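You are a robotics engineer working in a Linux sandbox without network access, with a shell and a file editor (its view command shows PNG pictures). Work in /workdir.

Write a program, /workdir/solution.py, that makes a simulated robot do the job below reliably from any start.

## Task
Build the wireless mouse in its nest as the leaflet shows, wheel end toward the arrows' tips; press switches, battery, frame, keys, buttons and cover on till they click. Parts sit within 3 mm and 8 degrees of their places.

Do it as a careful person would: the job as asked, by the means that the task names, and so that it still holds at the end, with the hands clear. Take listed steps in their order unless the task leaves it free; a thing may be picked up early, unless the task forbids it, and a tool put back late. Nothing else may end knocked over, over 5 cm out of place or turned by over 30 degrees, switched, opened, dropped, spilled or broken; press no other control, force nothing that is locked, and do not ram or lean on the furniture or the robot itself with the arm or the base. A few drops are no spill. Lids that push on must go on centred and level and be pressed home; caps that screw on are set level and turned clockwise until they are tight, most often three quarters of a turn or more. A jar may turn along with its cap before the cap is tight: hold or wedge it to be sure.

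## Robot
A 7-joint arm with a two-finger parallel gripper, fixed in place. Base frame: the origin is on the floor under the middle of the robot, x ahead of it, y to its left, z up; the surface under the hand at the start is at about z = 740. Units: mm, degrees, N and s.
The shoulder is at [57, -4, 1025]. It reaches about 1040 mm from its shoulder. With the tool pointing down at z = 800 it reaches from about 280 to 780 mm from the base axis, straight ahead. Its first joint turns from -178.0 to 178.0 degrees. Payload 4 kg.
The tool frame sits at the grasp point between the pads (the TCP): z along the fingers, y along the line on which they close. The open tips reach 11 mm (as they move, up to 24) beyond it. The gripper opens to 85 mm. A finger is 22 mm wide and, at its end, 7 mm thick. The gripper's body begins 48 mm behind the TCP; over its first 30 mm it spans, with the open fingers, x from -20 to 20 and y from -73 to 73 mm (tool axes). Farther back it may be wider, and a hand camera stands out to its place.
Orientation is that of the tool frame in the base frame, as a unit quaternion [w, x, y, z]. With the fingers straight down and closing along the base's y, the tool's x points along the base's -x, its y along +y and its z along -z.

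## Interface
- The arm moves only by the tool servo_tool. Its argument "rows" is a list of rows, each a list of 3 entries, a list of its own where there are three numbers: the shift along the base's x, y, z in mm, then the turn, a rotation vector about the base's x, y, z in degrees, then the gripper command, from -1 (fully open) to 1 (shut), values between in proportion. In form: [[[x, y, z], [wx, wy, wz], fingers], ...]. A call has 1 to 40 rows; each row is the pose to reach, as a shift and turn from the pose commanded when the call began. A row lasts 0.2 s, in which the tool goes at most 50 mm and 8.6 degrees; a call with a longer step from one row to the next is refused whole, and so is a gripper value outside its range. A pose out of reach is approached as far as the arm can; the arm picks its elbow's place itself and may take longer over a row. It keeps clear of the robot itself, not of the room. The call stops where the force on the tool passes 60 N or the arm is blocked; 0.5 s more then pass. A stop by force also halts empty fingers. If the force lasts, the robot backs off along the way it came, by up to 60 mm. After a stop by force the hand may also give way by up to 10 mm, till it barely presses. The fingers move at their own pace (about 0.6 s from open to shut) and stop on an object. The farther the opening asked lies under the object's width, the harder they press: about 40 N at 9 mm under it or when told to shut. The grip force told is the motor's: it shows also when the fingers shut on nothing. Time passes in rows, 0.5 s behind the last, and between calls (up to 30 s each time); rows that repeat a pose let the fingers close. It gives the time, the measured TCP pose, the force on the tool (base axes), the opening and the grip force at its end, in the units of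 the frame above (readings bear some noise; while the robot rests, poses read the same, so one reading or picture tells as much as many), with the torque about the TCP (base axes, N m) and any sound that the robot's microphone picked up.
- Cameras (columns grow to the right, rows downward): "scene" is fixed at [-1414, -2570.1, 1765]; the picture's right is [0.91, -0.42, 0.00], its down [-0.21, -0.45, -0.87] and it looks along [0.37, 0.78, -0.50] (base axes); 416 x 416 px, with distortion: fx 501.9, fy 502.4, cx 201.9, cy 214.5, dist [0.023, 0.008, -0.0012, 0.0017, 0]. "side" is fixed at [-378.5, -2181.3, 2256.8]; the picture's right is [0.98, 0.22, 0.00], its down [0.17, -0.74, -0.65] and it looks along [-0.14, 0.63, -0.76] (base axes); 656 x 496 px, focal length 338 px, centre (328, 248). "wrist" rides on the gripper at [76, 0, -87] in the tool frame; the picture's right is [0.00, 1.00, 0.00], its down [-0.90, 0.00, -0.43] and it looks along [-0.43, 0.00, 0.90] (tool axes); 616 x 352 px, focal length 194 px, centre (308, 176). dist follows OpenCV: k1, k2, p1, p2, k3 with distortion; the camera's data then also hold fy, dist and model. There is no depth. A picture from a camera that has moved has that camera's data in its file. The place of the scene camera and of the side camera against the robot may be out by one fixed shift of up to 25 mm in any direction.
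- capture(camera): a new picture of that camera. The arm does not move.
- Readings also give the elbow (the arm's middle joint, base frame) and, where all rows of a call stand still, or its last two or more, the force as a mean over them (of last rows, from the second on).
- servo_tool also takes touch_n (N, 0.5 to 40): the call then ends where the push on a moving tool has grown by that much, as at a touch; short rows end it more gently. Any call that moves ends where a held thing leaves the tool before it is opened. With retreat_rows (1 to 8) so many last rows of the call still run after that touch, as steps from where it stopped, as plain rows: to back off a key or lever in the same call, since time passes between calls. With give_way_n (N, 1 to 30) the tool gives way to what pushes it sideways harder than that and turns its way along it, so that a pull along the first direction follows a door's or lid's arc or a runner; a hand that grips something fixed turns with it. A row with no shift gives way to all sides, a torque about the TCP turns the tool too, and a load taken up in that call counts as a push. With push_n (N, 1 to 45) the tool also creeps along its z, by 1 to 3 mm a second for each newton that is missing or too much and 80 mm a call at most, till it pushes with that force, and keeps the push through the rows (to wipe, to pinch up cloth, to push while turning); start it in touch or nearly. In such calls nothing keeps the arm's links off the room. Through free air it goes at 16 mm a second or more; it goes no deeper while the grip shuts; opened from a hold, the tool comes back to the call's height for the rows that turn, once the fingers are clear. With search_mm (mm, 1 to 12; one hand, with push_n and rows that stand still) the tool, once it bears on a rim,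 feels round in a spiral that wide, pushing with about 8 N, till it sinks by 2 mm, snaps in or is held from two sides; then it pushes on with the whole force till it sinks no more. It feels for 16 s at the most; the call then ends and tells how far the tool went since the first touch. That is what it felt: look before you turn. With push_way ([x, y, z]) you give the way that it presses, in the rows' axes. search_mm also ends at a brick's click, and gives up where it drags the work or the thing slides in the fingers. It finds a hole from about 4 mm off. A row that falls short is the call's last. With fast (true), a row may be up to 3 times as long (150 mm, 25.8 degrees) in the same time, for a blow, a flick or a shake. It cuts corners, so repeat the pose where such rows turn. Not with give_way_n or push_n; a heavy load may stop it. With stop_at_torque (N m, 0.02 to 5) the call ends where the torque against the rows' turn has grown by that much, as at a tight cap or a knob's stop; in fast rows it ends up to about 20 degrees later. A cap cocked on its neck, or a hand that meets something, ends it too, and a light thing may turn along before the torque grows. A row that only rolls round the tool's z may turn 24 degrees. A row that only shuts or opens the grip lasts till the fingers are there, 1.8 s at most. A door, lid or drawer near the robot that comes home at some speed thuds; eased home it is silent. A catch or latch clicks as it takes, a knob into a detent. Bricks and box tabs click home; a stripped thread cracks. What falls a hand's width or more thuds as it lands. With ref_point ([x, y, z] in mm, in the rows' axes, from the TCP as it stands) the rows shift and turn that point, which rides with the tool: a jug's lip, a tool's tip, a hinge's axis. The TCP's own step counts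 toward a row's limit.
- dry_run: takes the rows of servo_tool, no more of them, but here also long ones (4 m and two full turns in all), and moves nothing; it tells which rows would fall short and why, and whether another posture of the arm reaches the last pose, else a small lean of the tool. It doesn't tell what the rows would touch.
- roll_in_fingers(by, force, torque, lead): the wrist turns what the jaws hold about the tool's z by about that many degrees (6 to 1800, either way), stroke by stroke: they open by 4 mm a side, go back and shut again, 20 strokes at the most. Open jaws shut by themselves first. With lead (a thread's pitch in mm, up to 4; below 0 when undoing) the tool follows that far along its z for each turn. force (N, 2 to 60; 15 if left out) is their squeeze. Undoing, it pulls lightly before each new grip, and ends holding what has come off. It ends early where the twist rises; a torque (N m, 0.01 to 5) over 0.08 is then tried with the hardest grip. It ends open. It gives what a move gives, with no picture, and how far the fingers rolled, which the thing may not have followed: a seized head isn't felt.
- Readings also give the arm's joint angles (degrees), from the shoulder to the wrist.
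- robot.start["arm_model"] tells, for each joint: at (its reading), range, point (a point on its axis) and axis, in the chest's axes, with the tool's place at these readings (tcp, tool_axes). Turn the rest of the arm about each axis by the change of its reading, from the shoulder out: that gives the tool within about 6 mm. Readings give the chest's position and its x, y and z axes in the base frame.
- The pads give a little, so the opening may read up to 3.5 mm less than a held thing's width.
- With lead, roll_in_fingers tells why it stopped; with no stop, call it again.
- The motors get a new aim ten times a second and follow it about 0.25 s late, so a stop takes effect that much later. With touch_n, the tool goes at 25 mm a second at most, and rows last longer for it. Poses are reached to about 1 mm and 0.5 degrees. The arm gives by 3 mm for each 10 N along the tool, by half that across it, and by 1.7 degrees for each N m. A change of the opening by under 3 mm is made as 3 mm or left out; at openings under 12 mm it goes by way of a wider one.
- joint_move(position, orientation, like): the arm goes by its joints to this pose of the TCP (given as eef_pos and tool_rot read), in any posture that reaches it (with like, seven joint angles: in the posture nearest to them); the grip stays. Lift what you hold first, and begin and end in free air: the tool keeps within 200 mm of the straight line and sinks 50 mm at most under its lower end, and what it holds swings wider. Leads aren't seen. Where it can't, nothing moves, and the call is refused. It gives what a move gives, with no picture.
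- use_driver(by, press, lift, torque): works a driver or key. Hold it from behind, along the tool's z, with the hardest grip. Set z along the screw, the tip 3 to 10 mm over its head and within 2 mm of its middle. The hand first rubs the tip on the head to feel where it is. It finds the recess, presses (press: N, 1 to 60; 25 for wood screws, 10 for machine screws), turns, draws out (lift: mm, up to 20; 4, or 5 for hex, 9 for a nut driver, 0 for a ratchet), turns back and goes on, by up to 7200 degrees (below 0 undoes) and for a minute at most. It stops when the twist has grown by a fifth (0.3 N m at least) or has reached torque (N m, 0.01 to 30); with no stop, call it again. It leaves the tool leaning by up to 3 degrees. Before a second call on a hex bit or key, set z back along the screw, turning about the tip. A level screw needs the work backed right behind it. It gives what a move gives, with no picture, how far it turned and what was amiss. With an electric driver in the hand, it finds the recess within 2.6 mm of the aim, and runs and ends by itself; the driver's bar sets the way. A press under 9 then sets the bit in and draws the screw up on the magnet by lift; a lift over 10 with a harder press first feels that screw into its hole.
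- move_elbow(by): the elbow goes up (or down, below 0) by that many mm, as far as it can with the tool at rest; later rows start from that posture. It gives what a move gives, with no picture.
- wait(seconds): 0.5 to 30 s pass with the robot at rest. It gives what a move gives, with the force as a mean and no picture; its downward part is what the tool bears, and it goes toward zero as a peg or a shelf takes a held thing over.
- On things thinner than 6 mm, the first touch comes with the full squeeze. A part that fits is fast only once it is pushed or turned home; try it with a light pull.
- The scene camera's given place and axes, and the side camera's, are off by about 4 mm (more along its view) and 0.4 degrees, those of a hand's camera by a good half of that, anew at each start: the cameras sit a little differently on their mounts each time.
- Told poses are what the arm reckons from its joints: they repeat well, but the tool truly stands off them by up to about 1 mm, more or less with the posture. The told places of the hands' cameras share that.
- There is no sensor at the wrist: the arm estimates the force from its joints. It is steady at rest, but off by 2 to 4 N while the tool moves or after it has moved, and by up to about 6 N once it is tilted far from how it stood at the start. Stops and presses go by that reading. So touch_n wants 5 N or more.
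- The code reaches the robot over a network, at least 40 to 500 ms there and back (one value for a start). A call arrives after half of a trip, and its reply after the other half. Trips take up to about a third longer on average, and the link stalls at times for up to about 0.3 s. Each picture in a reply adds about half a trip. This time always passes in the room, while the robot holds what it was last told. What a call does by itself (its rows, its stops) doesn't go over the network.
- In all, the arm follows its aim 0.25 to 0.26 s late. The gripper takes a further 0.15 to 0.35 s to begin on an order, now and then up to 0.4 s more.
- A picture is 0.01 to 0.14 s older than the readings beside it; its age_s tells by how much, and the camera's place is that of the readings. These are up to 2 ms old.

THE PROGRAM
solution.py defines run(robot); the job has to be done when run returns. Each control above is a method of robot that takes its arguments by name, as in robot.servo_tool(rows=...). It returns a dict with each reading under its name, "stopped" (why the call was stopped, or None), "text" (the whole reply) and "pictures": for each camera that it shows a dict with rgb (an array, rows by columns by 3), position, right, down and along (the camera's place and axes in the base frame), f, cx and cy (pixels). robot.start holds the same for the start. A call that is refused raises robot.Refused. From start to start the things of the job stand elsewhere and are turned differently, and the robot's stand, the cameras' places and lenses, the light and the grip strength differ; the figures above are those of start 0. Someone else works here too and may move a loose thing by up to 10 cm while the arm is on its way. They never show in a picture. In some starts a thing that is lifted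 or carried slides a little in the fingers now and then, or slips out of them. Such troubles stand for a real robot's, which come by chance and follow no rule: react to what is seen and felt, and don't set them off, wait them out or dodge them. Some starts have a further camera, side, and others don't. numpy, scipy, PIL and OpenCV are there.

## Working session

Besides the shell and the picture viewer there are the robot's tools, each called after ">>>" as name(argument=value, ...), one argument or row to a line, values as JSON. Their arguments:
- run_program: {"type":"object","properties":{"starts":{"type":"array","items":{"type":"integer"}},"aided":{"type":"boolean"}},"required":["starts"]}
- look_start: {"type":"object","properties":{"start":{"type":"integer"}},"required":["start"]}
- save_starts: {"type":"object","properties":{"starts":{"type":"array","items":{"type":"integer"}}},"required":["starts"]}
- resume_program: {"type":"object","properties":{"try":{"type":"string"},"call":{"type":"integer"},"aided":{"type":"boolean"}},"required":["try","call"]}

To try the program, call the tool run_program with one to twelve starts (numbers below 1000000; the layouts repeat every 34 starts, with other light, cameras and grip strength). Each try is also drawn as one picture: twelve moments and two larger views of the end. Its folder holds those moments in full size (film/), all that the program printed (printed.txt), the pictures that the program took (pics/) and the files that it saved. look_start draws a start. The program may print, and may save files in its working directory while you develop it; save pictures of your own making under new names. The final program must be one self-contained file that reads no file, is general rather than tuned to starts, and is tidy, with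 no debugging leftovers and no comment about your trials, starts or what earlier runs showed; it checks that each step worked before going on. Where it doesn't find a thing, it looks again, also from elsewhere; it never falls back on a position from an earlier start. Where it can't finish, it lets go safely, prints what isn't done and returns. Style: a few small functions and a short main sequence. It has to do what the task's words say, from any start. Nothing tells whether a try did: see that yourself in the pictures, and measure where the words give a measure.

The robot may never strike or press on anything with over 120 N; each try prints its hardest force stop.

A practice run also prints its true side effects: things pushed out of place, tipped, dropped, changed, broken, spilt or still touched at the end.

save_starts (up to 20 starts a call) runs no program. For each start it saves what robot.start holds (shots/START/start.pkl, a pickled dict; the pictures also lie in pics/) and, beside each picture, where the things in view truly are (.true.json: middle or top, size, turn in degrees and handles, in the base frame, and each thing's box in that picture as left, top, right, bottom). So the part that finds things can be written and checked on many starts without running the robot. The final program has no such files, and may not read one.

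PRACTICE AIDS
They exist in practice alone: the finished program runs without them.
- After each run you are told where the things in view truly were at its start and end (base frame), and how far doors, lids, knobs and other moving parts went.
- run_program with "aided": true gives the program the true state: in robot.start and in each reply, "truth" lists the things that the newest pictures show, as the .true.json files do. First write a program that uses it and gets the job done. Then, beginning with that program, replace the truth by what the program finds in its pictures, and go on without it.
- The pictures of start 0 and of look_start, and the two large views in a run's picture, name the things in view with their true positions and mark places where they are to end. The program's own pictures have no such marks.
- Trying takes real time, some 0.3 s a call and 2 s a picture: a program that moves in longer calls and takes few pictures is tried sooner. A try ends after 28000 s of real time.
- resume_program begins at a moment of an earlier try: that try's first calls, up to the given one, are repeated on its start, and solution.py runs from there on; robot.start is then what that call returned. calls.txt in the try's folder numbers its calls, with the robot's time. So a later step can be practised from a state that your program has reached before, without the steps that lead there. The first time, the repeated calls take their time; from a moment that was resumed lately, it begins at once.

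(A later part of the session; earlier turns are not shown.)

```bash
cd /workdir; cat src/h_fit.py src/z_main.txt src/d_parts.py
```

```text
# ---------------------------------------------------------------- fitting parts

class Step:
    """A part's place in the mouse.

    entry: how high over its place it may meet its guides; lodged: how high over it it is surely in them.
    press: where the shut finger tips press it home.
    """

    def __init__(self, part, place, entry, lodged, press=None, hold=None, play=4.0):
        self.part, self.place, self.entry, self.lodged = part, shift(*place), entry, lodged
        self.press, self.hold, self.play = press, hold or part.hold, play


STEPS = [
    Step(BOTTOM, (0, 0, 0), 10, 2.5, play=10),
    Step(LENS, (0, -3.5, 2.4), 3, 1.2),
    Step(BOARD, (0, 15.55, 7.8), 10.5, 2),
    Step(SWITCH, (-0.3, 10.9, 9.4), 3, 3.3, hand(4.5, 0, 6.5, 0), grip(3, 0, 3, 0, 12.6), play=3),
    *(Step(SWITCH, (s * 16.45, 32.8, 9.4), 3, 1.8, hand(s * 6.5, 0, 6.5, 0), play=3) for s in SIDES),
    Step(WHEEL, (0, 33.5, 16.3), 14, 1.4),
    *(Step(WEIGHT, (x, -36.6, 2.4), 5, 2.5) for x in (-14, 0, 14)),
    Step(BATTERY, (0, -21.7, 2.4), 5, 2.8, hand(0, 2, 12.2, 90)),
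    Step(FRAME, (0, 0, 7.7), 23, 2.8, hand(0, 5, 15, 90), play=10),
    *(Step(KEY, (0, y, 19.9), 4, 2.2, hand(0, -5, 15.1, 90)) for y in (13.3, 2)),
    Step(LEFT, (-17.05, 23.8, 19.5), 10, 6, hand(-2, 8, 10.3, 0)),
    Step(RIGHT, (17.05, 23.8, 19.5), 10, 6, hand(2, 8, 10.3, 0)),
    Step(COVER, (0, -30.9, 19.5), 5, 3.5, hand(0, 5, 16.3, 0), play=10),
]


def mouse_pose(bench, *views):
    """The pose of the nest with all that is fitted in it, as these views show it."""
    arm = bench.arm
    held = [(arm.part.shape, views[0].tool @ arm.held)] if arm.part else []

    def scene(values):
        bodies = bench.bodies(nudged(bench.nest, values))
        return [(view, view.camera, *body, bodies + held) for view in views for body in bodies if body[0] is not BOTTOM.shape]

    values, score = align(scene, [0.5, 0.5, 0.01, 0.01, 0.01, 0.4], (2.5, 2, 1.5, 1.25))
    log("  base", (inv(bench.nest) @ nudged(bench.nest, values))[:3, 3], values[5], score)
    return nudged(bench.nest, values)


def insert(bench, step):
    """Sets the held part into its guides, feeling for them if it lands on a rim."""
    arm = bench.arm
    for _ in range(2):
        bench.travel(raised(bench.nest @ step.place @ inv(arm.held), max(step.entry, 10) + 14))
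        seat = mouse_pose(bench, look_at_held(bench)) @ step.place
        goal = seat @ inv(arm.held)
        if step.part is COVER:
            arm.go(*(seat @ shift(0, -2.5, z) @ inv(arm.held) for z in (20, step.entry + 1.5)), pace=8)
        arm.land(raised(goal, step.entry + 1.5))
        arm.feel(raised(goal, -4), 6)
        log("  DEPTH", (inv(seat) @ arm.tool @ arm.held)[:3, 3])
        if (arm.tool - goal)[2, 3] > step.lodged:
            arm.servo([(arm.aim, arm.twist)] * 2, push_n=8, search_mm=3)
            arm.relax()
            log("  NOTE SEARCH", (inv(seat) @ arm.tool @ arm.held)[:3, 3], arm.reading["stopped"])
        if bench.spare_clicks() > 0 or (arm.tool - goal)[2, 3] <= step.lodged:
            let_go(arm, step.hold[1] + step.play)
            return arm.go(raised(arm.aim, 24), pace=6)
        arm.go(raised(arm.aim, step.entry + 4), pace=6)
    raise Trouble("it won't go into its place")


def press(arm, tips):
    """Presses with the shut fingers, up to three times, till there is a click."""
    tool, clicks = tips @ shift(z=-tip_depth(0)), arm.clicks
    arm.open(0)
    for force in (32, 32, 38):
        arm.go(raised(tool, max(25, (arm.aim - tool)[2, 3])), raised(tool, 7))
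        arm.feel(raised(tool, -6), 6)
        log("  TOP", (arm.tool - tool)[2, 3])
        arm.feel(raised(arm.aim, -30), force)
        height = (arm.tool - tool)[2, 3]
        log("  PRESSED", (arm.tool - tool)[:3, 3], "CLICK" if arm.clicks > clicks else "NOCLICK")
        arm.go(raised(tool, 25), pace=8)
        if arm.clicks > clicks:
            return
    if abs(height) > 0.7:
        raise Trouble("it doesn't click")


def check_seated(bench, step):
    """Makes sure that the part lies in its place, and presses it home if it has to click; gives the last views."""
    views = bench.overview()
    if bench.spare_clicks() > 0:
        return views
    seat = mouse_pose(bench, *views) @ step.place
    pose, score = fit(step.part.shape, seat, views, [3, 3, 2, 0.01, 0.01, 8], bench.bodies())
    log("  SEAT", (inv(seat) @ pose)[:3, 3], rotvec(inv(seat) @ pose)[2], score, truth(step.part, pose))
    if score < 0.25 or apart(pose, seat) > 3 or abs(rotvec(inv(seat) @ pose)[2]) > 8:
        raise Trouble("it isn't in its place")
    if step.press is None:
        return views
    press(bench.arm, seat @ step.press)
    return bench.overview()


def press_again(bench):
    """If a catch has come undone: presses the fitted parts that the frame doesn't cover, till it has clicked again."""
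    parts = [step.part for step in bench.fitted]
    first = min(parts.index(FRAME) + 1, len(parts) - 1) if FRAME in parts else 0
    for step in reversed(bench.fitted[first:]):
        if step.press is not None and bench.spare_clicks() < 0:
            log("  NOTE press again", step.part.name)
            tips = bench.nest @ step.place @ step.press
            bench.travel(raised(tips, 50))
            with contextlib.suppress(Trouble):
                press(bench.arm, tips)


def withdraw(bench):
    """Opens the hand, and takes it up and out of a steep lean."""
    arm = bench.arm
    let_go(arm, min(85, arm.gap + 8))
    arm.go(raised(arm.aim, 25), pace=8)
    radius, angle, _, *turns = arm.polar(arm.aim)
    if turns[2] > 40:
        bench.travel(arm.unpolar(min(radius, 590), angle, bench.table + 130, *turns))
        arm.swing(arm.unpolar(min(radius, 590) - 30, angle, bench.table + 130))


def lies_in_place(bench, step, pose, view):
    """Whether a part that was found in the nest lies in its own place, the right way round."""
    part, off = step.part, inv(bench.nest @ step.place) @ pose
    askew = min(np.linalg.norm(rotvec(off @ turn(z=angle))) for angle in part.turns)
    face_up = not part.spot or whiteness(view, part, pose) > 0.15
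    return np.linalg.norm(off[:2, 3]) < 2.5 and off[2, 3] < step.lodged + 1 and askew < 16 and face_up


def put_back(bench):
    """Puts the held part on the table; gives the point where it lies."""
    arm = bench.arm
    arm.go(raised(arm.aim, 20), pace=8)
    set_down(bench, np.clip(arm.polar(arm.aim)[5], -30, TIPPED))
    return bench.left[-1][1]


def recover(bench, step, may_stay):
    """After a mishap: gets the part onto the table, and gives the point about which it should be.

    If it may stay, and lies in its place, it is left there and no point is given.
    """
    arm, part = bench.arm, step.part
    if not arm.part:
        bench.left.append((part, np.r_[arm.tool[:2, 3], bench.table]))
        withdraw(bench)
        if bench.spare_clicks() > 0:
            return None
        if not (found := examine_nest(bench, part)):
            return bench.left[-1][1]
        pose, view = found
        if may_stay and lies_in_place(bench, step, pose, view):
            log("  NOTE stays")
            return None
        take(bench, easiest(bench, view, part, pose, moving_holds(part, pose, 30), range(-45, 46, 15)), view)
    return put_back(bench)


def install(bench, step):
    """Takes a part and fits it, over again if something goes wrong."""
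    log("==", step.part.name, "call", REC.n)
    bench.failed = []
    for attempt in range(12):
        try:
            near = recover(bench, step, may_stay=attempt % 2) if attempt else None
            if near is not None or not attempt:
                press_again(bench)
                pick_up(bench, step.part, step.hold, near)
                sabotage(bench, step)
                insert(bench, step)
            views = check_seated(bench, step)
            bench.fitted.append(step)
            return bench.remember(views)
        except Trouble as trouble:
            log("  TROUBLE", REC.n, trouble, "t", bench.arm.reading["clock"], "in nest", (inv(bench.nest) @ bench.arm.tool)[:3, 3])
            reason = trouble
    raise Missing(f"the {step.part.name} couldn't be fitted: {reason}")


def prepare(bench):
    """Finds the nest and the parts, and calibrates the hand camera."""
    for turned in (0, 6, -6):
        try:
            bench.find_nest(first=not turned)
            bench.survey(turned)
            bench.calibrate()
            return bench.remember(bench.overview())
        except Trouble as trouble:
            log("  TROUBLE", REC.n, trouble)
            reason = trouble
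    raise Missing(reason)


def park(bench):
    """Puts down what the hand still holds, and takes it well clear of everything."""
    arm = bench.arm
    with contextlib.suppress(Trouble):
        if arm.part:
            put_back(bench)
    with contextlib.suppress(Trouble):
        withdraw(bench)
        arm.go(raised(arm.aim, 30))
        bench.travel(arm.unpolar(430, arm.polar(arm.aim)[1], bench.table + 250))


def build(bench, first=0):
    try:
        if not first:
            prepare(bench)
        for k, step in enumerate(STEPS):
            if k >= first and k < LAST:
                checkpoint(bench, k)
                install(bench, step)
        print("The mouse is built." if bench.spare_clicks() >= 0 else "All parts are in, but one of them hasn't clicked home.")
    except Missing as reason:
        log("GAVE UP", reason)
        print(f"Stopped: {reason}. Not fitted:", ", ".join(step.part.name for step in STEPS[len(bench.fitted):]))
    park(bench)


def run(robot):
    build(Bench(Arm(robot)))
def report(bench):
    if len(bench.fitted) < len(STEPS):
        print("Not fitted:", ", ".join(step.part.name for step in STEPS[len(bench.fitted):]))
    elif bench.spare_clicks() < 0:
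        print("All parts are in, but one of them hasn't clicked home.")
    else:
        print("The mouse is built.")


def run(robot):
    bench = Bench(Arm(robot))
    try:
        prepare(bench)
        for step in STEPS:
            install(bench, step)
    except Exception as reason:
        print(f"Stopped: {reason}.")
    park(bench)
    report(bench)


# ---------------------------------------------------------------- the parts (x right, y to the wheel end, z from the foot)

def inset(outline, by):
    sides = np.roll(outline, -1, 0) - outline
    inward = sides[:, ::-1] * [-1, 1] / np.linalg.norm(sides, axis=1)[:, None]
    before = np.roll(inward, 1, 0)
    return outline + by * (inward + before) / (1 + (inward * before).sum(1))[:, None]


def grip(x, y, z, heading, width, lean=0.0):
    """A hold on a part: the pose of the middle of the finger tips, and the part's width there."""
    return hand(x, y, z, heading, lean), width


class Part:
    """signs: ranges of its blob's length, width, hue, vividness and brightness on the table.

    hold: the grip for fitting it; others: further grips, for moving it on the table.
    comes: the turn and the height at which it is laid out; falls: the turns by which it may lie besides.
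    turns: the turns about z after which it is the same.
    spot: for a box with a white spot on its top, how far to the sides of the middle the spot has ended,
    and the turns after which the box differs by that spot alone.
    """

    def __init__(self, name, shape, signs, hold, others, comes=((), 0), falls=(), turns=(0,), spot=None):
        self.name, self.shape, self.signs = name, shape, np.reshape(signs, (-1, 5, 2))
        self.hold, self.others, self.turns, self.spot = hold, others, turns, spot
        self.size = np.ptp(shape.corners, axis=0)
        self.on_stand, self.large = comes[1] > 0, self.size.max() > 50
        self.middle = shape.corners.min(0) + self.size / 2
        self.rests = [raised(self.resting(turn(*comes[0])), comes[1]), *(self.resting(turn(*angles)) for angles in falls)]

    def resting(self, pose):
        """The pose, shifted so that the part's middle is over the origin and its lowest corner at zero."""
        return shift(*-apply(pose, self.middle)[:2], -apply(pose, self.shape.corners)[:, 2].min()) @ pose

    def tints(self, view):
        """A mask of the pixels that have about the part's colour."""
        tint = np.moveaxis(view.tint - MAT[::2], -1, 0)
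        low, high = self.signs[:, 2, 0].min() - 8, self.signs[:, 2, 1].max() + 8
        return (low < bearing(tint)) & (bearing(tint) < high) & (np.hypot(*tint) > 0.7 * self.signs[0, 3, 0])

    def resembles(self, signs):
        return ((self.signs[..., 0] <= signs) & (signs <= self.signs[..., 1])).all(1).any()


OUTLINE = both_sides([[7.6, -57], [16.6, -53], [23.6, -46.3], [27.7, -35.2], [29, -18.2], [28.65, 0], [27.9, 20],
                      [26.9, 37], [23.1, 47.4], [17.5, 54], [7.9, 56.3]])
NEST = Shape(marks=[level(rect(0, 0, 103.1, 154.9), 0)]
             + [level([[s * 41 - 6, 24], [s * 41 + 6, 24], [s * 41, 44.1]], 0) for s in SIDES])
POCKETS = [(0, -3.7, 20.6, 14.8, 5.4), (0, -21.5, 36.6, 13.9, 7.1)] + [(x, -37.1, 10.8, 10.6, 7.3) for x in (-14, 0, 14)]
BOTTOM = Part(
    "bottom",
    Shape(hollow=[np.r_[level(OUTLINE, 0, 7), level(inset(OUTLINE, 2.5), 10.4)]],
          blocks=[level(inset(OUTLINE, 1), 0.5, 2)],
          sharp=[box(s * 16.45, 24.3, 2.3, 33.9, 2.4, 7.8) for s in SIDES] + [box(s * 8, 33.3, 5.5, 7.4, 2.4, 18) for s in SIDES],
          marks=[level(rect(x, y, w + 2.2, l + 2.2), top) for x, y, w, l, top in POCKETS]),
    [96, 125, 48, 66, 15, 40, 0.3, 0.55, 0, 0.76], grip(0, -5, 1.5, 90, 57.6), [grip(0, 33.3, 9, 0, 7.4)], falls=[(175,)])
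LENS = Part(
    "lens", Shape(sharp=[box(0, 0, 19.9, 13.8, 0, 3.6), box(0, 0, 9.7, 7.4, 3.6, 12.5)]),
    [12, 29, 9, 23, 15, 40, 0.25, 0.55, 0.95, 3], grip(0, 0, 6.8, 0, 7.4),
    [grip(0, 0, 0.8, 0, 13.8), grip(0, 0, 0.8, 90, 19.9)], falls=[(110,), (0, 120), (180,)], turns=(0, 180))
BOARD = Part(
    "board",
    Shape(sharp=[box(-13.45, -5, 10.8, 13.8, 1.6, 9.2), box(14.55, -5, 6.9, 12, 1.6, 6.8)],
          smooth=[box(x, y, 8.25, 15.07, 1.6, 3.7) for x, y in ((-16.4, 17), (16.4, 17), (0, -5))],
          marks=[level(both_sides([[19.5, -27], [21, -25.5], [21, 26.8], [11.2, 26.8], [11.2, 3.4]]), 1.2),
                 level(rect(0, -19, 12.4, 10), 1.6)] + [level(disc(s * 16.4, -21, 1.8, 8), 1.6) for s in SIDES]),
    [62, 84, 55, 72, 0, 22, 0.3, 0.6, 0.7, 3], grip(-17, -5, 5, 0, 13.8), 
    [grip(-13.45, -5, 4.5, 0, 13.8), grip(-13.45, -8, 4.5, 90, 10.8)], comes=((), 12), falls=[()])
SWITCH = Part(
    "switch", Shape(sharp=[box(0, 0, 5.9, 12.6, 0, 7)]),
    [6, 24, 5, 18, -6, 14, 0.6, 3, 0, 3], grip(0, 0, 2.6, 0, 12.6), [grip(0, 0, 1, 90, 5.9)],
    comes=((0, 90), 0), falls=[(), (90,)], turns=(0, 180), spot=(2.7, [(0, 180)]))
WHEEL = Part(
    "wheel",
    Shape(smooth=[apply(turn(y=90), level(disc(0, 0, radius, 24), -half, half)) for radius, half in ((12.9, 3.4), (1.5, 9))]),
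    [[41, 60, 39, 53, -8, 22, 0.3, 0.65, 0.8, 1.8], [16, 38, 8, 32, -20, 25, 0.3, 0.7, 0.3, 3]],
    grip(0, 0, 4.5, 90, 6.8), [grip(0, 0, -2, 0, 25.8)],
    comes=((), 5.7), falls=[(), (0, 64)], turns=(0, 180))
WEIGHT = Part(
    "weight", Shape(sharp=[level(disc(0, 0, 4.8, 20), 0, 13.8)]),
    [8, 28, 8, 17, -70, -22, 0.3, 1, 0, 3], grip(3, 0, 8.7, 0, 9.8), [grip(0, 0, 4, 0, 9.8)],
    falls=[(0, 90)], turns=range(0, 360, 30))
BATTERY = Part(
    "battery", Shape(smooth=[box(0, 0, 35.2, 12.6, 0, 12.5)], marks=[level(rect(0, 0, 22.1, 8.1), 12.5)]),
    [12, 50, 11, 32, 50, 100, 0.4, 1.3, 0, 3], grip(0, 0, 8.8, 90, 35.2), [grip(0, 0, 2, 0, 12.6)],
    falls=[(180,), (0, 90)], turns=(0, 180), spot=(5.3, [(90,), (180,), (270,)]))
HOLES = [both_sides([[12.5, -43.4], [15.7, -42.1], [16.9, -39], [16.9, -15.7], [15.7, -12.6], [12.5, -11.3]]),
         rect(0, 33.4, 9.3, 28.2)]
FRAME = Part(
    "frame",
    Shape(smooth=[level(OUTLINE, 0, 11.6), level(both_sides([[18.6, 51], [17.5, 54], [7.9, 56.3]]), 8.6, 15.4)],
          sharp=[box(0, 7.5, 10, 23.5, 11.6, 15)], marks=[level(hole, 11.6) for hole in HOLES],
          inner=[level(inset(OUTLINE, 2), 0), *(level(hole, 10.5) for hole in HOLES)]),
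    [98, 128, 54, 70, 15, 40, 0.3, 0.55, 0.7, 1.4], grip(0, -3, 2, 90, 57.6), [grip(0, -50.2, 2, 0, 13.6)], falls=[(180,)])
KEY = Part(
    "key", Shape(sharp=[box(0, 0, 6.7, 8.6, 0, 15.1)]),
    [7, 27, 6, 20, -22, -6, 0.45, 1.6, 0, 3], grip(0, -5.5, 8, 90, 6.7), [grip(0, 0, 3, 0, 8.6)],
    comes=((0, 90), 0), falls=[(), (90,)], turns=(0, 180), spot=(2.7, [(0, 180)]))
BUTTON_TOP = np.array([[11.8, -27.8, 15.8], [10.3, -14.8, 15.3], [11.8, -0.6, 10], [11.5, 15, 6.5], [11.5, 27.8, 3],
                       [-4.2, 27.4, 3.8], [-7.3, 24.2, 3.4], [-9.7, 14.8, 3.1], [-10.6, -6.1, 3.9], [-11.45, -27.9, 5.2],
                       [-0.4, -27.8, 12.3]])
LEFT, RIGHT = (Part(
    name, Shape(smooth=[np.r_[BUTTON_TOP, BUTTON_TOP * [1, 1, 0]] * [s, 1, 1]]),
    [49, 74, 18, 38, 12, 40, 0.3, 0.55, 1.3, 4], grip(0, 0, -0.9, 0, 55.6), [grip(0, -10, 0, 90, 22.6)],
    falls=[(-76, -143 * s), (0, 90 * s)])
    for name, s in (("left button", 1), ("right button", -1)))
COVER_RIM = both_sides([[7.55, -26.2], [16.3, -22.4], [22.8, -15.8], [27.5, -4], [29.1, 12.4], [28.6, 26.5]])
COVER_TOP = both_sides([[4, 26.2, 16.5], [12.2, 26.2, 14.9], [21.8, 26.2, 10.8], [4, 10, 16.6], [13, 10, 14.5],
                        [21, 10, 10.5], [4, -3, 14.5], [13, -3, 12.5], [7.2, -15.4, 11.5]])
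COVER = Part(
    "cover", Shape(smooth=[np.r_[level(COVER_RIM, 0, 5.1), COVER_TOP]]),
    [49, 70, 45, 60, 15, 40, 0.3, 0.55, 1.2, 4], grip(0, 13, 0.8, 90, 58), [grip(0, 0, 0.8, 0, 52.7)], falls=[(171,), (-90,)])
PARTS = [BOTTOM, LENS, BOARD, SWITCH, WHEEL, WEIGHT, BATTERY, FRAME, KEY, LEFT, RIGHT, COVER]


def upright(pose):
    return pose[2, 2] > 0.95


ON_TABLE = [3, 3, 0.01, 0.01, 0.01, 8]     # how far a fit may shift and turn a part
ANYHOW = [3, 3, 3, 12, 12, 8]


def around(point, radius):
    """Points all about this one, on its level."""
    grid = np.stack(np.meshgrid(*[np.arange(-radius, radius + 0.1, 1.5)] * 2, [0]), -1).reshape(-1, 3)
    return point + grid[np.linalg.norm(grid, axis=1) <= radius]


def search(part, rests, views, points, spread=ON_TABLE, weight=lambda pose: 1):
    """Tries the part in these rests, turned every way, at each of the points; gives the best pose, and how well it fits."""
    middle, guesses = points.mean(0), []
    for rest in rests:
        poses = [at(*middle, yaw) @ rest for yaw in np.linspace(0, 360, int(1.3 * part.size.max()) + 12, endpoint=False)]
        merits = np.array([sum(view.agreement(part.shape, pose, points - middle) for view in views) for pose in poses])
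        best = merits.max(1)
        peaks = [k for k in np.argsort(-best) if best[k] >= np.take(best, [k - 1, k + 1], mode="wrap").max()]
        guesses += [(best[k], shift(*points[merits[k].argmax()] - middle) @ poses[k]) for k in peaks[:4]]
    guesses.sort(key=lambda guess: -guess[0])

    def explained(found):
        length = sum(len(part.shape.edges(apply(inv(found[0]), view.camera[:3, 3]))[0]) for view in views)
        return (found[1] - 0.15) * length ** 0.7 * weight(found[0])

    return max((fit(part.shape, pose, views, spread) for _, pose in guesses[:24]), key=explained)
```

```bash
cd /workdir; sed -n '/== left button/,$p' runs/050_start139/out.txt | cut -c1-230 | head -60; sed -n '/== left button/,$p' runs/050_start71/out.txt | cut -c1-230 | head -60
```

```text
== left button call 47 [205.87 207.01  -3.93]
  examine left button blob 1 0.72 True True [828.   434.58 740.14] -136.55 1.0 T[-0.2 -0.5  0. ] y0 t0 z[740.0, 756.0]
  examine left button blob 1 0.74 True True [827.95 434.52 740.14] -136.48 1.0 T[-0.2 -0.6  0. ] y1 t0 z[740.0, 756.0]
  grasp skew 24 roll 0 play 5 crowd 0.0 [878.41  38.5   50.  ] 55.6
  grip t 98.0 50.5 55.6 [-1.63 -0.02  0.94] hover 0.62 [0.33 0.17 0.19]
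  TROUBLE 57 the fingers missed it
  examine left button blob 1 0.77 True True [835.62 429.85 740.14] -141.56 1.0 T[-0.5 -0.2  0. ] y0 t0 z[740.0, 756.0]
  grasp skew 18 roll -3 play 5 crowd 0.0 [878.41  27.92  59.99] 55.6
  grip t 129.3 50.5 55.6 [-3.52  0.78  0.79] hover 0.75 [0.02 0.05 0.02]
  TROUBLE 71 the fingers missed it
  examine left button blob 1 0.73 True True [840.08 426.   740.14] -146.12 1.0 T[-0.1 -0.1  0. ] y1 t0 z[740.0, 756.0]
  grasp skew 18 roll 0 play 5 crowd 0.0 [883.09  23.59  50.  ] 55.6
  grip t 160.2 50.5 55.6 [-1.5  -0.57  0.8 ] hover 0.6 [0.4  0.03 0.2 ]
  TROUBLE 85 the fingers missed it
  examine left button blob 1 0.72 True True [844.87 419.1  740.14] -153.03 1.0 T[-0.3  0.1  0. ] y-0 t0 z[740.0, 756.0]
  examine left button blob 1 0.69 True True [845.16 419.17 740.14] -153.06 1.0 T[-0.   0.1  0. ] y-0 t0 z[740.0, 756.0]
  examine left button blob 1 0.52 True True [660.56  52.69 740.14] -24.13 1.0 T[-184.3 -366.4    0. ] y129 t0 z[740.0, 756.0]
  NOTE survey
  examine left button blob 1 0.68 True True [845.02 419.11 740.14] -152.92 1.0 T[-0.2  0.1  0. ] y0 t0 z[740.0, 756.0]
  examine left button blob 1 0.5 True True [660.49  53.   740.14] -23.72 1.0 T[-184.4 -366.1    0. ] y129 t0 z[740.0, 756.0]
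  NOTE survey
  examine left button blob 1 0.72 True True [844.81 419.19 740.14] -152.92 1.0 T[-0.4  0.2  0. ] y0 t0 z[740.0, 756.0]
  examine left button blob 1 0.54 True True [660.67  52.61 740.14] -24.39 1.0 T[-184.2 -366.5    0. ] y129 t0 z[740.0, 756.0]
  grasp skew 12 roll -3 play 8 crowd 0.0 [885.35  11.19  39.99] 55.6
  grip t 300.0 58.5 55.6 [-0.39 -0.21  0.5 ] hover 0.94 [ 0.08 -0.02  0.37]
  TROUBLE 170 the fingers missed it
== left button call 47 [205.94 204.33  -3.97]
  examine left button blob 1 0.88 True True [827.68 435.16 740.18] -136.52 1.0 T[-0.5  0.1  0.1] y0 t0 z[740.0, 756.0]
  examine left button blob 1 0.88 True True [827.65 435.22 740.18] -136.45 1.0 T[-0.5  0.1  0.1] y1 t0 z[740.0, 756.0]
  grasp skew 24 roll 0 play 12 crowd 0.0 [875.6   38.59  60.  ] 55.6
  grip t 100.4 50.4 55.6 [-3.3  -0.97  1.15] hover 0.87 [ 0.11 -0.21  0.04]
  TROUBLE 57 the fingers missed it
  examine left button blob 1 0.87 True True [835.63 432.97 740.18] -142.1 1.0 T[-0.5 -0.1  0.1] y-0 t0 z[740.0, 756.0]
  grasp skew 18 roll -3 play 5 crowd 0.0 [879.98  27.2   59.99] 55.6
  grip t 132.8 49.2 55.6 [-3.56  0.28  1.1 ] hover 0.84 [ 0.1  -0.03  0.03]
  TROUBLE 71 the fingers missed it
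  examine left button blob 1 0.86 True True [841.54 427.83 740.18] -147.2 1.0 T[-0.6 -0.2  0.1] y1 t0 z[740.0, 756.0]
  grasp skew 18 roll 0 play 5 crowd 0.0 [887.26  22.38  40.  ] 55.6
  grip t 165.7 49.2 55.6 [-1.45 -0.09  1.14] hover 0.94 [-0.09  0.17  0.12]
  TROUBLE 85 the fingers missed it
  examine left button blob 1 0.86 True True [846.7  417.51 740.18] -157.75 1.0 T[-0.5  0.5  0.1] y0 t0 z[740.0, 756.0]
  examine left button blob 1 0.83 True True [846.76 417.35 740.18] -157.62 1.0 T[-0.4  0.3  0.1] y0 t0 z[740.0, 756.0]
  examine left button blob 1 0.46 True True [662.03  50.98 740.18] -200.18 1.0 T[-185.1 -365.9    0.1] y-42 t0 z[740.0, 756.0]
  NOTE survey
  examine left button blob 1 0.8 True True [846.39 417.39 740.18] -157.68 1.0 T[-0.8  0.4  0.1] y0 t0 z[740.0, 756.0]
  examine left button blob 1 0.46 True True [660.82  54.06 740.18] -23.13 1.0 T[-186.  -363.1    0.1] y135 t0 z[740.0, 756.0]
  NOTE survey
  examine left button blob 1 0.82 True True [846.53 417.49 740.18] -157.64 1.0 T[-0.7  0.5  0.1] y0 t0 z[740.0, 756.0]
  examine left button blob 1 0.49 True True [660.97  54.45 740.18] -23.61 1.0 T[-185.9 -362.7    0.1] y134 t0 z[740.0, 756.0]
  grasp skew 12 roll -3 play 12 crowd 0.0 [885.95   6.6   39.99] 55.6
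  grip t 306.6 58.0 55.6 [-0.18 -0.29 -0.11] hover 0.92 [ 0.04 -0.06 -0.08]
  spot [636.   312.   740.18] 0 39.99
  examine left button blob 2 0.67 True True [635.76 311.33 740.18] -159.65 1.0 T[-0.4  0.3  0.1] y0 t0 z[740.0, 756.0]
  grasp skew 0 roll 0 play 12 crowd 0.0 [654.49 171.96   0.  ] 55.6
  grip t 356.8 55.7 55.6 [ 0.53 -0.36  0.49] hover 0.88 [ 0.12  0.05 -0.22]
  held [-0.67  0.01 -0.12] [ 0.02 -0.07 -0.52] 0.73 slid 7.03 0.6 T[-0.5  0.1 -0.2] y-0 t0 z[762.0, 778.0]
  spot [620.   232.   740.18] 0 -0.05
  NOTE OK
```

```bash
cd /workdir; for s in 102 204; do sed -n '/== key/,$p' runs/050_start$s/out.txt | cut -c1-250 | head -70; echo; done; grep -l "876\.\|878\.\|875\.\|880\." runs/0[34]*_start{3,37,71,105,139,207}/out.txt 2>/dev/null
```

```text
== key call 51 [234.28 200.46  -4.41]
  examine key blob 1 0.8 True True [ 794.78 -207.13  743.95] -198.17 -0.0 T[0.6 0.2 1. ] y-81 t90 z[740.0, 747.0]
  white [0. 0.]
  examine key blob 1 0.87 True True [ 794.77 -207.37  743.95] -200.23 -0.0 T[0.7 0.2 1. ] y-83 t90 z[740.0, 747.0]
  white [0. 0.]
  grasp skew -6 roll -5 play 12 crowd 0.0 [ 752.81 -100.28  -19.99] 15.1
  grip t 122.6 0.0 15.1 [ 0.41 -0.05  0.27] hover 0.7 [-0.04 -0.09  0.05]
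  TROUBLE 66 the fingers missed it
  examine key blob 1 0.66 True True [ 799.3  -202.44  743.95] -40.33 -0.0 T[ 1.1 -0.3  1. ] y93 t90 z[740.0, 747.0]
  white [0.   0.36]
  grasp skew 0 roll 0 play 12 crowd 0.0 [ 771.01 -114.41  -30.  ] 15.1
    servo [] [-27.39   3.96  -1.44]  [1.3, 0.6, -0.5] 27.2 [('out of reach, approached as far as the arm can', 'row 14 (row 14: joint 4 at its end (1 is at the shoulder); short by 4.0 mm and 4.0 degrees)')]
    servo [] [-47.71   3.69  -0.94]  [1.0, -1.8, 1.6] 27.2 [('out of reach, approached as far as the arm can', 'row 4 (row 4: joint 4 at its end (1 is at the shoulder); short by 21.0 mm and 0.0 degrees)')]
    servo [] [-43.21   4.59  -1.44]  [0.1, -2.1, 0.4] 26.8 [('out of reach, approached as far as the arm can', 'row 2 (row 2: joint 4 at its end (1 is at the shoulder); short by 9.0 mm and 7.0 degrees)')]
  TROUBLE 82 the arm fell short
  examine key blob 1 0.6 True True [ 810.67 -212.33  743.95] -220.38 -0.0 T[ 0.9 -0.4  1. ] y-87 t90 z[740.0, 747.0]
  white [0.27 0.  ]
  grasp skew 0 roll 0 play 12 crowd 0.0 [770.13  65.68  40.  ] 15.1
  grip t 184.4 15.6 15.1 [ 0.32 -0.55  0.22] hover 0.9 [ 0.05 -0.05  0.11]
  spot [ 668.  -280.   740.6] -25 40.0
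  examine key blob 2 0.7 True True [ 673.53 -275.46  743.95] -138.63 0.0 T[ 0.9 -0.4  1. ] y94 t90 z[740.0, 747.0]
  white [-0.04  0.29]
  grasp skew 0 roll 0 play 12 crowd 0.0 [674.14  65.24 -12.  ] 8.6
  grip t 240.9 9.2 8.6 [ 0.25 -0.12 -0.13] hover 0.86 [0.13 0.13 0.2 ]
  spot [ 540.  -264.   740.6] 25 68
  examine key blob 2 0.63 True True [ 537.83 -263.77  740.6 ] -5.5 1.0 T[0.8 0.2 0.2] y178 t0 z[740.0, 755.0]
  white [0.9 0. ]
  grasp skew 0 roll 0 play 12 crowd 0.0 [543.59 -67.15  -0.  ] 6.7
  grip t 288.9 7.2 6.7 [-0.13 -0.02  0.34] hover 0.81 [-0.07 -0.3   0.29]
  held [-0.42  0.03  0.  ] [-0.01  0.    0.26] 0.68 slid 1.88 0.66 T[ 0.6  0.5 -0.1] y-1 t1 z[762.0, 778.0]
  spot [ 524.  -152.   740.6] 25 0.03
  NOTE OK
== weight call 149 [98.35 73.91 -4.4 ]
  examine weight blob 1 0.65 True True [659.4  -65.32 740.6 ] -260.58 1.0 T[1.4 0.7 0.5] y-143 t0 z[740.0, 754.0]
  examine weight blob 1 0.64 True True [659.37 -65.23 740.6 ] -260.63 1.0 T[1.4 0.8 0.5] y-143 t0 z[740.0, 754.0]
  grasp skew 0 roll 0 play 12 crowd 0.0 [605.04 -44.23  -0.  ] 9.8
  grip t 321.8 10.0 9.8 [ 0.26 -0.08  0.34] hover 0.79 [ 0.05 -0.1   0.14]
  held [-0.47 -0.22  0.  ] [-0.07  0.02 -0.02] 0.59 slid -4.44 0.69 T[0.9 0.3 0.5] y68 t1 z[762.0, 776.0]
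  spot [460.  -40.  740.6] -25 -0.05
  NOTE OK
== weight call 167 [153.62  81.39  -4.4 ]
  examine weight blob 1 0.53 True True [ 666.82 -120.72  740.6 ] -186.2 1.0 T[0.8 0.3 0.5] y-138 t0 z[740.0, 754.0]
  examine weight blob 1 0.53 True True [ 666.82 -120.73  740.6 ] 24.99 1.0 T[0.8 0.3 0.5] y73 t0 z[740.0, 754.0]
  grasp skew 0 roll 0 play 12 crowd 0.0 [620.47 -53.54   0.  ] 9.8
  grip t 354.1 10.0 9.8 [-0.46 -0.57 -0.71] hover 0.75 [ 0.04 -0.13  0.18]
  held [-0.35 -0.2   0.  ] [-0.06  0.    0.  ] 0.57 slid -3.13 0.59 T[1.1 0.2 0.7] y-17 t1 z[762.0, 776.0]
  spot [460.  -40.  740.6] -25 0.03
  NOTE OK
== switch call 184 [-69.54  64.26  -4.  ]
  examine switch blob 1 0.75 True True [652.88 100.67 743.55] -196.73 0.0 T[0.5 0.7 0.6] y177 t90 z[740.0, 746.0]
  white [ 0.37 -0.04]
  examine switch blob 1 0.77 True True [646.18 102.95 743.55] -18.98 -0.0 T[0.5 0.8 0.6] y-5 t90 z[740.0, 746.0]
  white [-0.01  1.02]
  grasp skew 0 roll 0 play 12 crowd 0.0 [598.23  61.21   0.  ] 7.0
  grip t 403.9 7.2 7.0 [-0.07 -0.31  0.13] hover 0.86 [ 0.01 -0.25 -0.21]
  spot [460.  -40.  740.6] -25 0.0
  examine switch blob 2 0.37 True True [456.46 -39.28 743.55] -27.74 -0.0 T[ -0.4   0.1 -27.4] y24 t90 z[768.0, 774.0]
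  white [-0.15 -0.17]
  grasp skew 0 roll 0 play 12 crowd 0.0 [409.96 -21.44   0.  ] 12.6
  TROUBLE 220 it has been moved
  examine switch point 2 0.2 False False [646.86  86.23 740.6 ] 75.47 1.0 T[185.9  31.2   1.1] y-145 t90 z[740.0, 746.0]
  examine switch blob 2 0.74 True True [464.13  57.29 743.55] -142.01 -0.0 T[0.4 0.1 0.6] y-2 t90 z[740.0, 746.0]
  white [0.   0.61]
  grasp skew 0 roll 0 play 12 crowd 0.0 [412.92  29.53   0.  ] 12.6
  grip t 467.6 12.8 12.6 [ 0.39 -0.18 -0.21] hover 0.92 [0.37 0.32 0.49]
  spot [540.  344.  740.6] -25 68
  examine switch blob 2 0.76 True True [537.67 343.31 740.6 ] 11.12 1.0 T[0.7 0.3 0.1] y-180 t0 z[740.0, 747.0]
  white [1.16 0.  ]
  grasp skew 0 roll 0 play 12 crowd 0.0 [588.3 -24.6   0. ] 12.6
  grip t 515.2 12.8 12.6 [0.63 0.3  0.12] hover 0.87 [0.31 0.21 0.31]

== key call 49 [232.53 200.71  -4.18]
  examine key blob 1 0.69 True True [ 780.09 -202.61  743.73] -20.11 0.0 T[ 0.2 -0.2  0.7] y97 t90 z[740.0, 747.0]
  white [0. 0.]
  examine key blob 1 0.8 True True [ 794.05 -207.63  743.73] -198.79 -0.0 T[-0.1 -0.2  0.7] y-82 t90 z[740.0, 747.0]
  white [0. 0.]
  grasp skew -6 roll -5 play 12 crowd 0.0 [752.22 -98.77 -19.99] 15.1
    servo [] [0. 0. 0.] stopped in row 3: the held thing left the too [-0.6, -0.6, -0.3] 0.0 
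  grip t 113.2 0.0 15.1 [0.36 0.66 0.86] hover 0.73 [ 0.13  0.27 -0.21]
  TROUBLE 64 the fingers missed it
  examine key blob 1 0.72 True True [ 813.76 -205.61  743.73] -183.88 -0.0 T[ 0.2 -0.1  0.7] y174 t90 z[740.0, 747.0]
  white [0.3 0. ]
  grasp skew 18 roll -3 play 12 crowd 0.0 [766.33  30.11  49.99] 8.6
  grip t 148.7 9.2 8.6 [-0.95 -0.48  0.44] hover 0.62 [-0.09 -0.01  0.14]
  spot [ 668.   -280.    740.38] -25 49.99
  examine key blob 2 0.72 True True [ 674.73 -287.3   743.73] -229.39 0.0 T[-0.2 -0.6  0.7] y-0 t90 z[740.0, 747.0]
  white [ 0.38 -0.03]
  grasp skew 0 roll 0 play 12 crowd 0.0 [661.16 154.99 -12.  ] 8.6
  grip t 198.1 9.2 8.6 [-0.09  0.04 -0.15] hover 0.92 [ 0.07  0.04 -0.  ]
  spot [ 540.   -264.    740.38] 25 68
  examine key blob 2 0.72 True True [ 538.78 -264.22  740.38] -181.28 1.0 T[-0.2 -0.2 -0.1] y-1 t0 z[740.0, 755.0]
  white [0.96 0.  ]
  grasp skew 0 roll 0 play 12 crowd 0.0 [544.28 -62.89  -0.  ] 6.7
  grip t 247.6 7.1 6.7 [-0.1  -0.07  0.51] hover 0.81 [-0.05 -0.09  0.15]
  held [0.06 0.32 0.  ] [ 0.05 -0.01  0.73] 0.82 slid 0.6 0.81 T[-0.5 -0.  -0.2] y-1 t1 z[762.0, 778.0]
  spot [ 524.   -152.    740.38] 25 -0.06
  NOTE OK
== weight call 135 [99.76 73.04 -4.18]
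  examine weight blob 1 0.54 True True [658.36 -65.32 740.38] -99.3 1.0 T[0.4 0.7 0.3] y19 t0 z[740.0, 754.0]
  examine weight blob 1 0.54 True True [658.38 -65.28 740.38] -260.67 1.0 T[0.4 0.7 0.3] y-143 t0 z[740.0, 754.0]
  grasp skew 0 roll 0 play 12 crowd 0.0 [602.6   75.29  -0.  ] 9.8
  grip t 279.6 10.1 9.8 [-0.39  0.03 -0.07] hover 0.63 [-0.02 -0.08  0.01]
  held [0.27 0.12 0.  ] [0.01 0.04 0.  ] 0.54 slid 2.74 0.78 T[-0.6 -0.   0.1] y-173 t1 z[762.0, 776.0]
  spot [460.   -56.   740.38] 0 0.07
  NOTE OK
== weight call 153 [155.24  80.76  -4.18]
  examine weight blob 1 0.54 True True [ 666.08 -121.57  740.38] -210.82 1.0 T[ 0.1 -0.6  0.3] y-163 t0 z[740.0, 754.0]
  examine weight blob 1 0.62 True True [ 666.11 -121.35  740.38] -87.48 1.0 T[ 0.1 -0.4  0.3] y-39 t0 z[740.0, 754.0]
  grasp skew 0 roll 0 play 12 crowd 0.0 [620.15 -45.95   0.  ] 9.8
  grip t 310.3 9.7 9.8 [ 0.34 -0.05  0.42] hover 0.73 [ 0.05 -0.13  0.2 ]
  held [-0.79  0.11  0.  ] [ 0.02  0.05 -0.03] 0.65 slid 2.28 0.74 T[-0.7  0.2  0.1] y-10 t1 z[762.0, 776.0]
  spot [460.   -56.   740.38] 0 0.0
  NOTE OK
== switch call 170 [-70.02  64.63  -4.  ]
  examine switch blob 1 0.71 True True [652.58  99.67 743.33] -196.83 0.0 T[ 0.2 -0.3  0.3] y177 t90 z[740.0, 746.0]
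  white [ 0.72 -0.  ]
  examine switch blob 1 0.76 True True [645.83 101.73 743.33] -16.55 -0.0 T[ 0.2 -0.3  0.3] y-3 t90 z[740.0, 746.0]
  white [-0.04  0.77]
  grasp skew 0 roll 0 play 12 crowd 0.0 [597.62  63.76   0.  ] 7.0
  grip t 358.7 7.1 7.0 [-0.25  0.04 -0.17] hover 0.9 [0.21 0.4  0.27]
  spot [460.   -56.   740.38] -25 0.0
  examine switch blob 2 0.43 True False [464.47 -59.39 746.68] 14.56 -0.0 T[  0.4  -1.8 -24.3] y105 t90 z[768.0, 774.0]
  white [-0.01 -0.  ]
  grasp skew 0 roll 0 play 12 crowd 0.0 [412.92 -19.14  -0.  ] 5.9
  grip t 399.7 10.1 5.9 [-0.21 -0.06  0.41] hover 0.46 [ 0.17 -0.26  0.08]
  TROUBLE 208 the fingers missed it
  examine switch point 2 0.17 False False [653.38  83.9  743.33] 74.44 0.0 T[193.3  32.3   0.3] y-146 t90 z[740.0, 746.0]
  examine switch blob 2 0.77 True True [457.99  52.5  743.33] 38.24 0.0 T[-0.3 -0.3  0.3] y178 t90 z[740.0, 746.0]
  white [ 0.45 -0.  ]
  grasp skew 0 roll 0 play 12 crowd 0.0 [412.08  29.85   0.  ] 12.6
  grip t 438.6 12.8 12.6 [ 0.   -0.06  0.08] hover 0.87 [0.21 0.13 0.26]
  spot [524.   344.   740.38] -25 68
  TROUBLE 233 it slipped out of the fingers
  examine switch point 2 0.19 False False [644.47  83.23 743.33] 73.76 0.0 T[ 275.4 -251.4    0.3] y46 t90 z[740.0, 746.0]
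  examine switch blob 2 0.38 True False [457.93 -55.55 743.33] -0.08 0.0 T[  1.4   2.4 -27.7] y47 t90 z[768.0, 774.0]
  white [-0.14 -0.12]
  grasp skew 0 roll 0 play 12 crowd 0.0 [ 396.31 -172.01   -0.  ] 12.6
  TROUBLE 253 it has been moved
  examine switch point 2 0.2 False False [645.91  86.35 740.38] -99.7 1.0 T[185.9 144.3 -27.1] y-53 t90 z[768.0, 774.0]
  examine switch blob 2 0.46 True False [463.18 -61.4  746.68] -44.39 0.0 T[  0.3  -1.4 -24.3] y3 t90 z[768.0, 774.0]
  white [-0.01 -0.02]

runs/044_start105/out.txt
```

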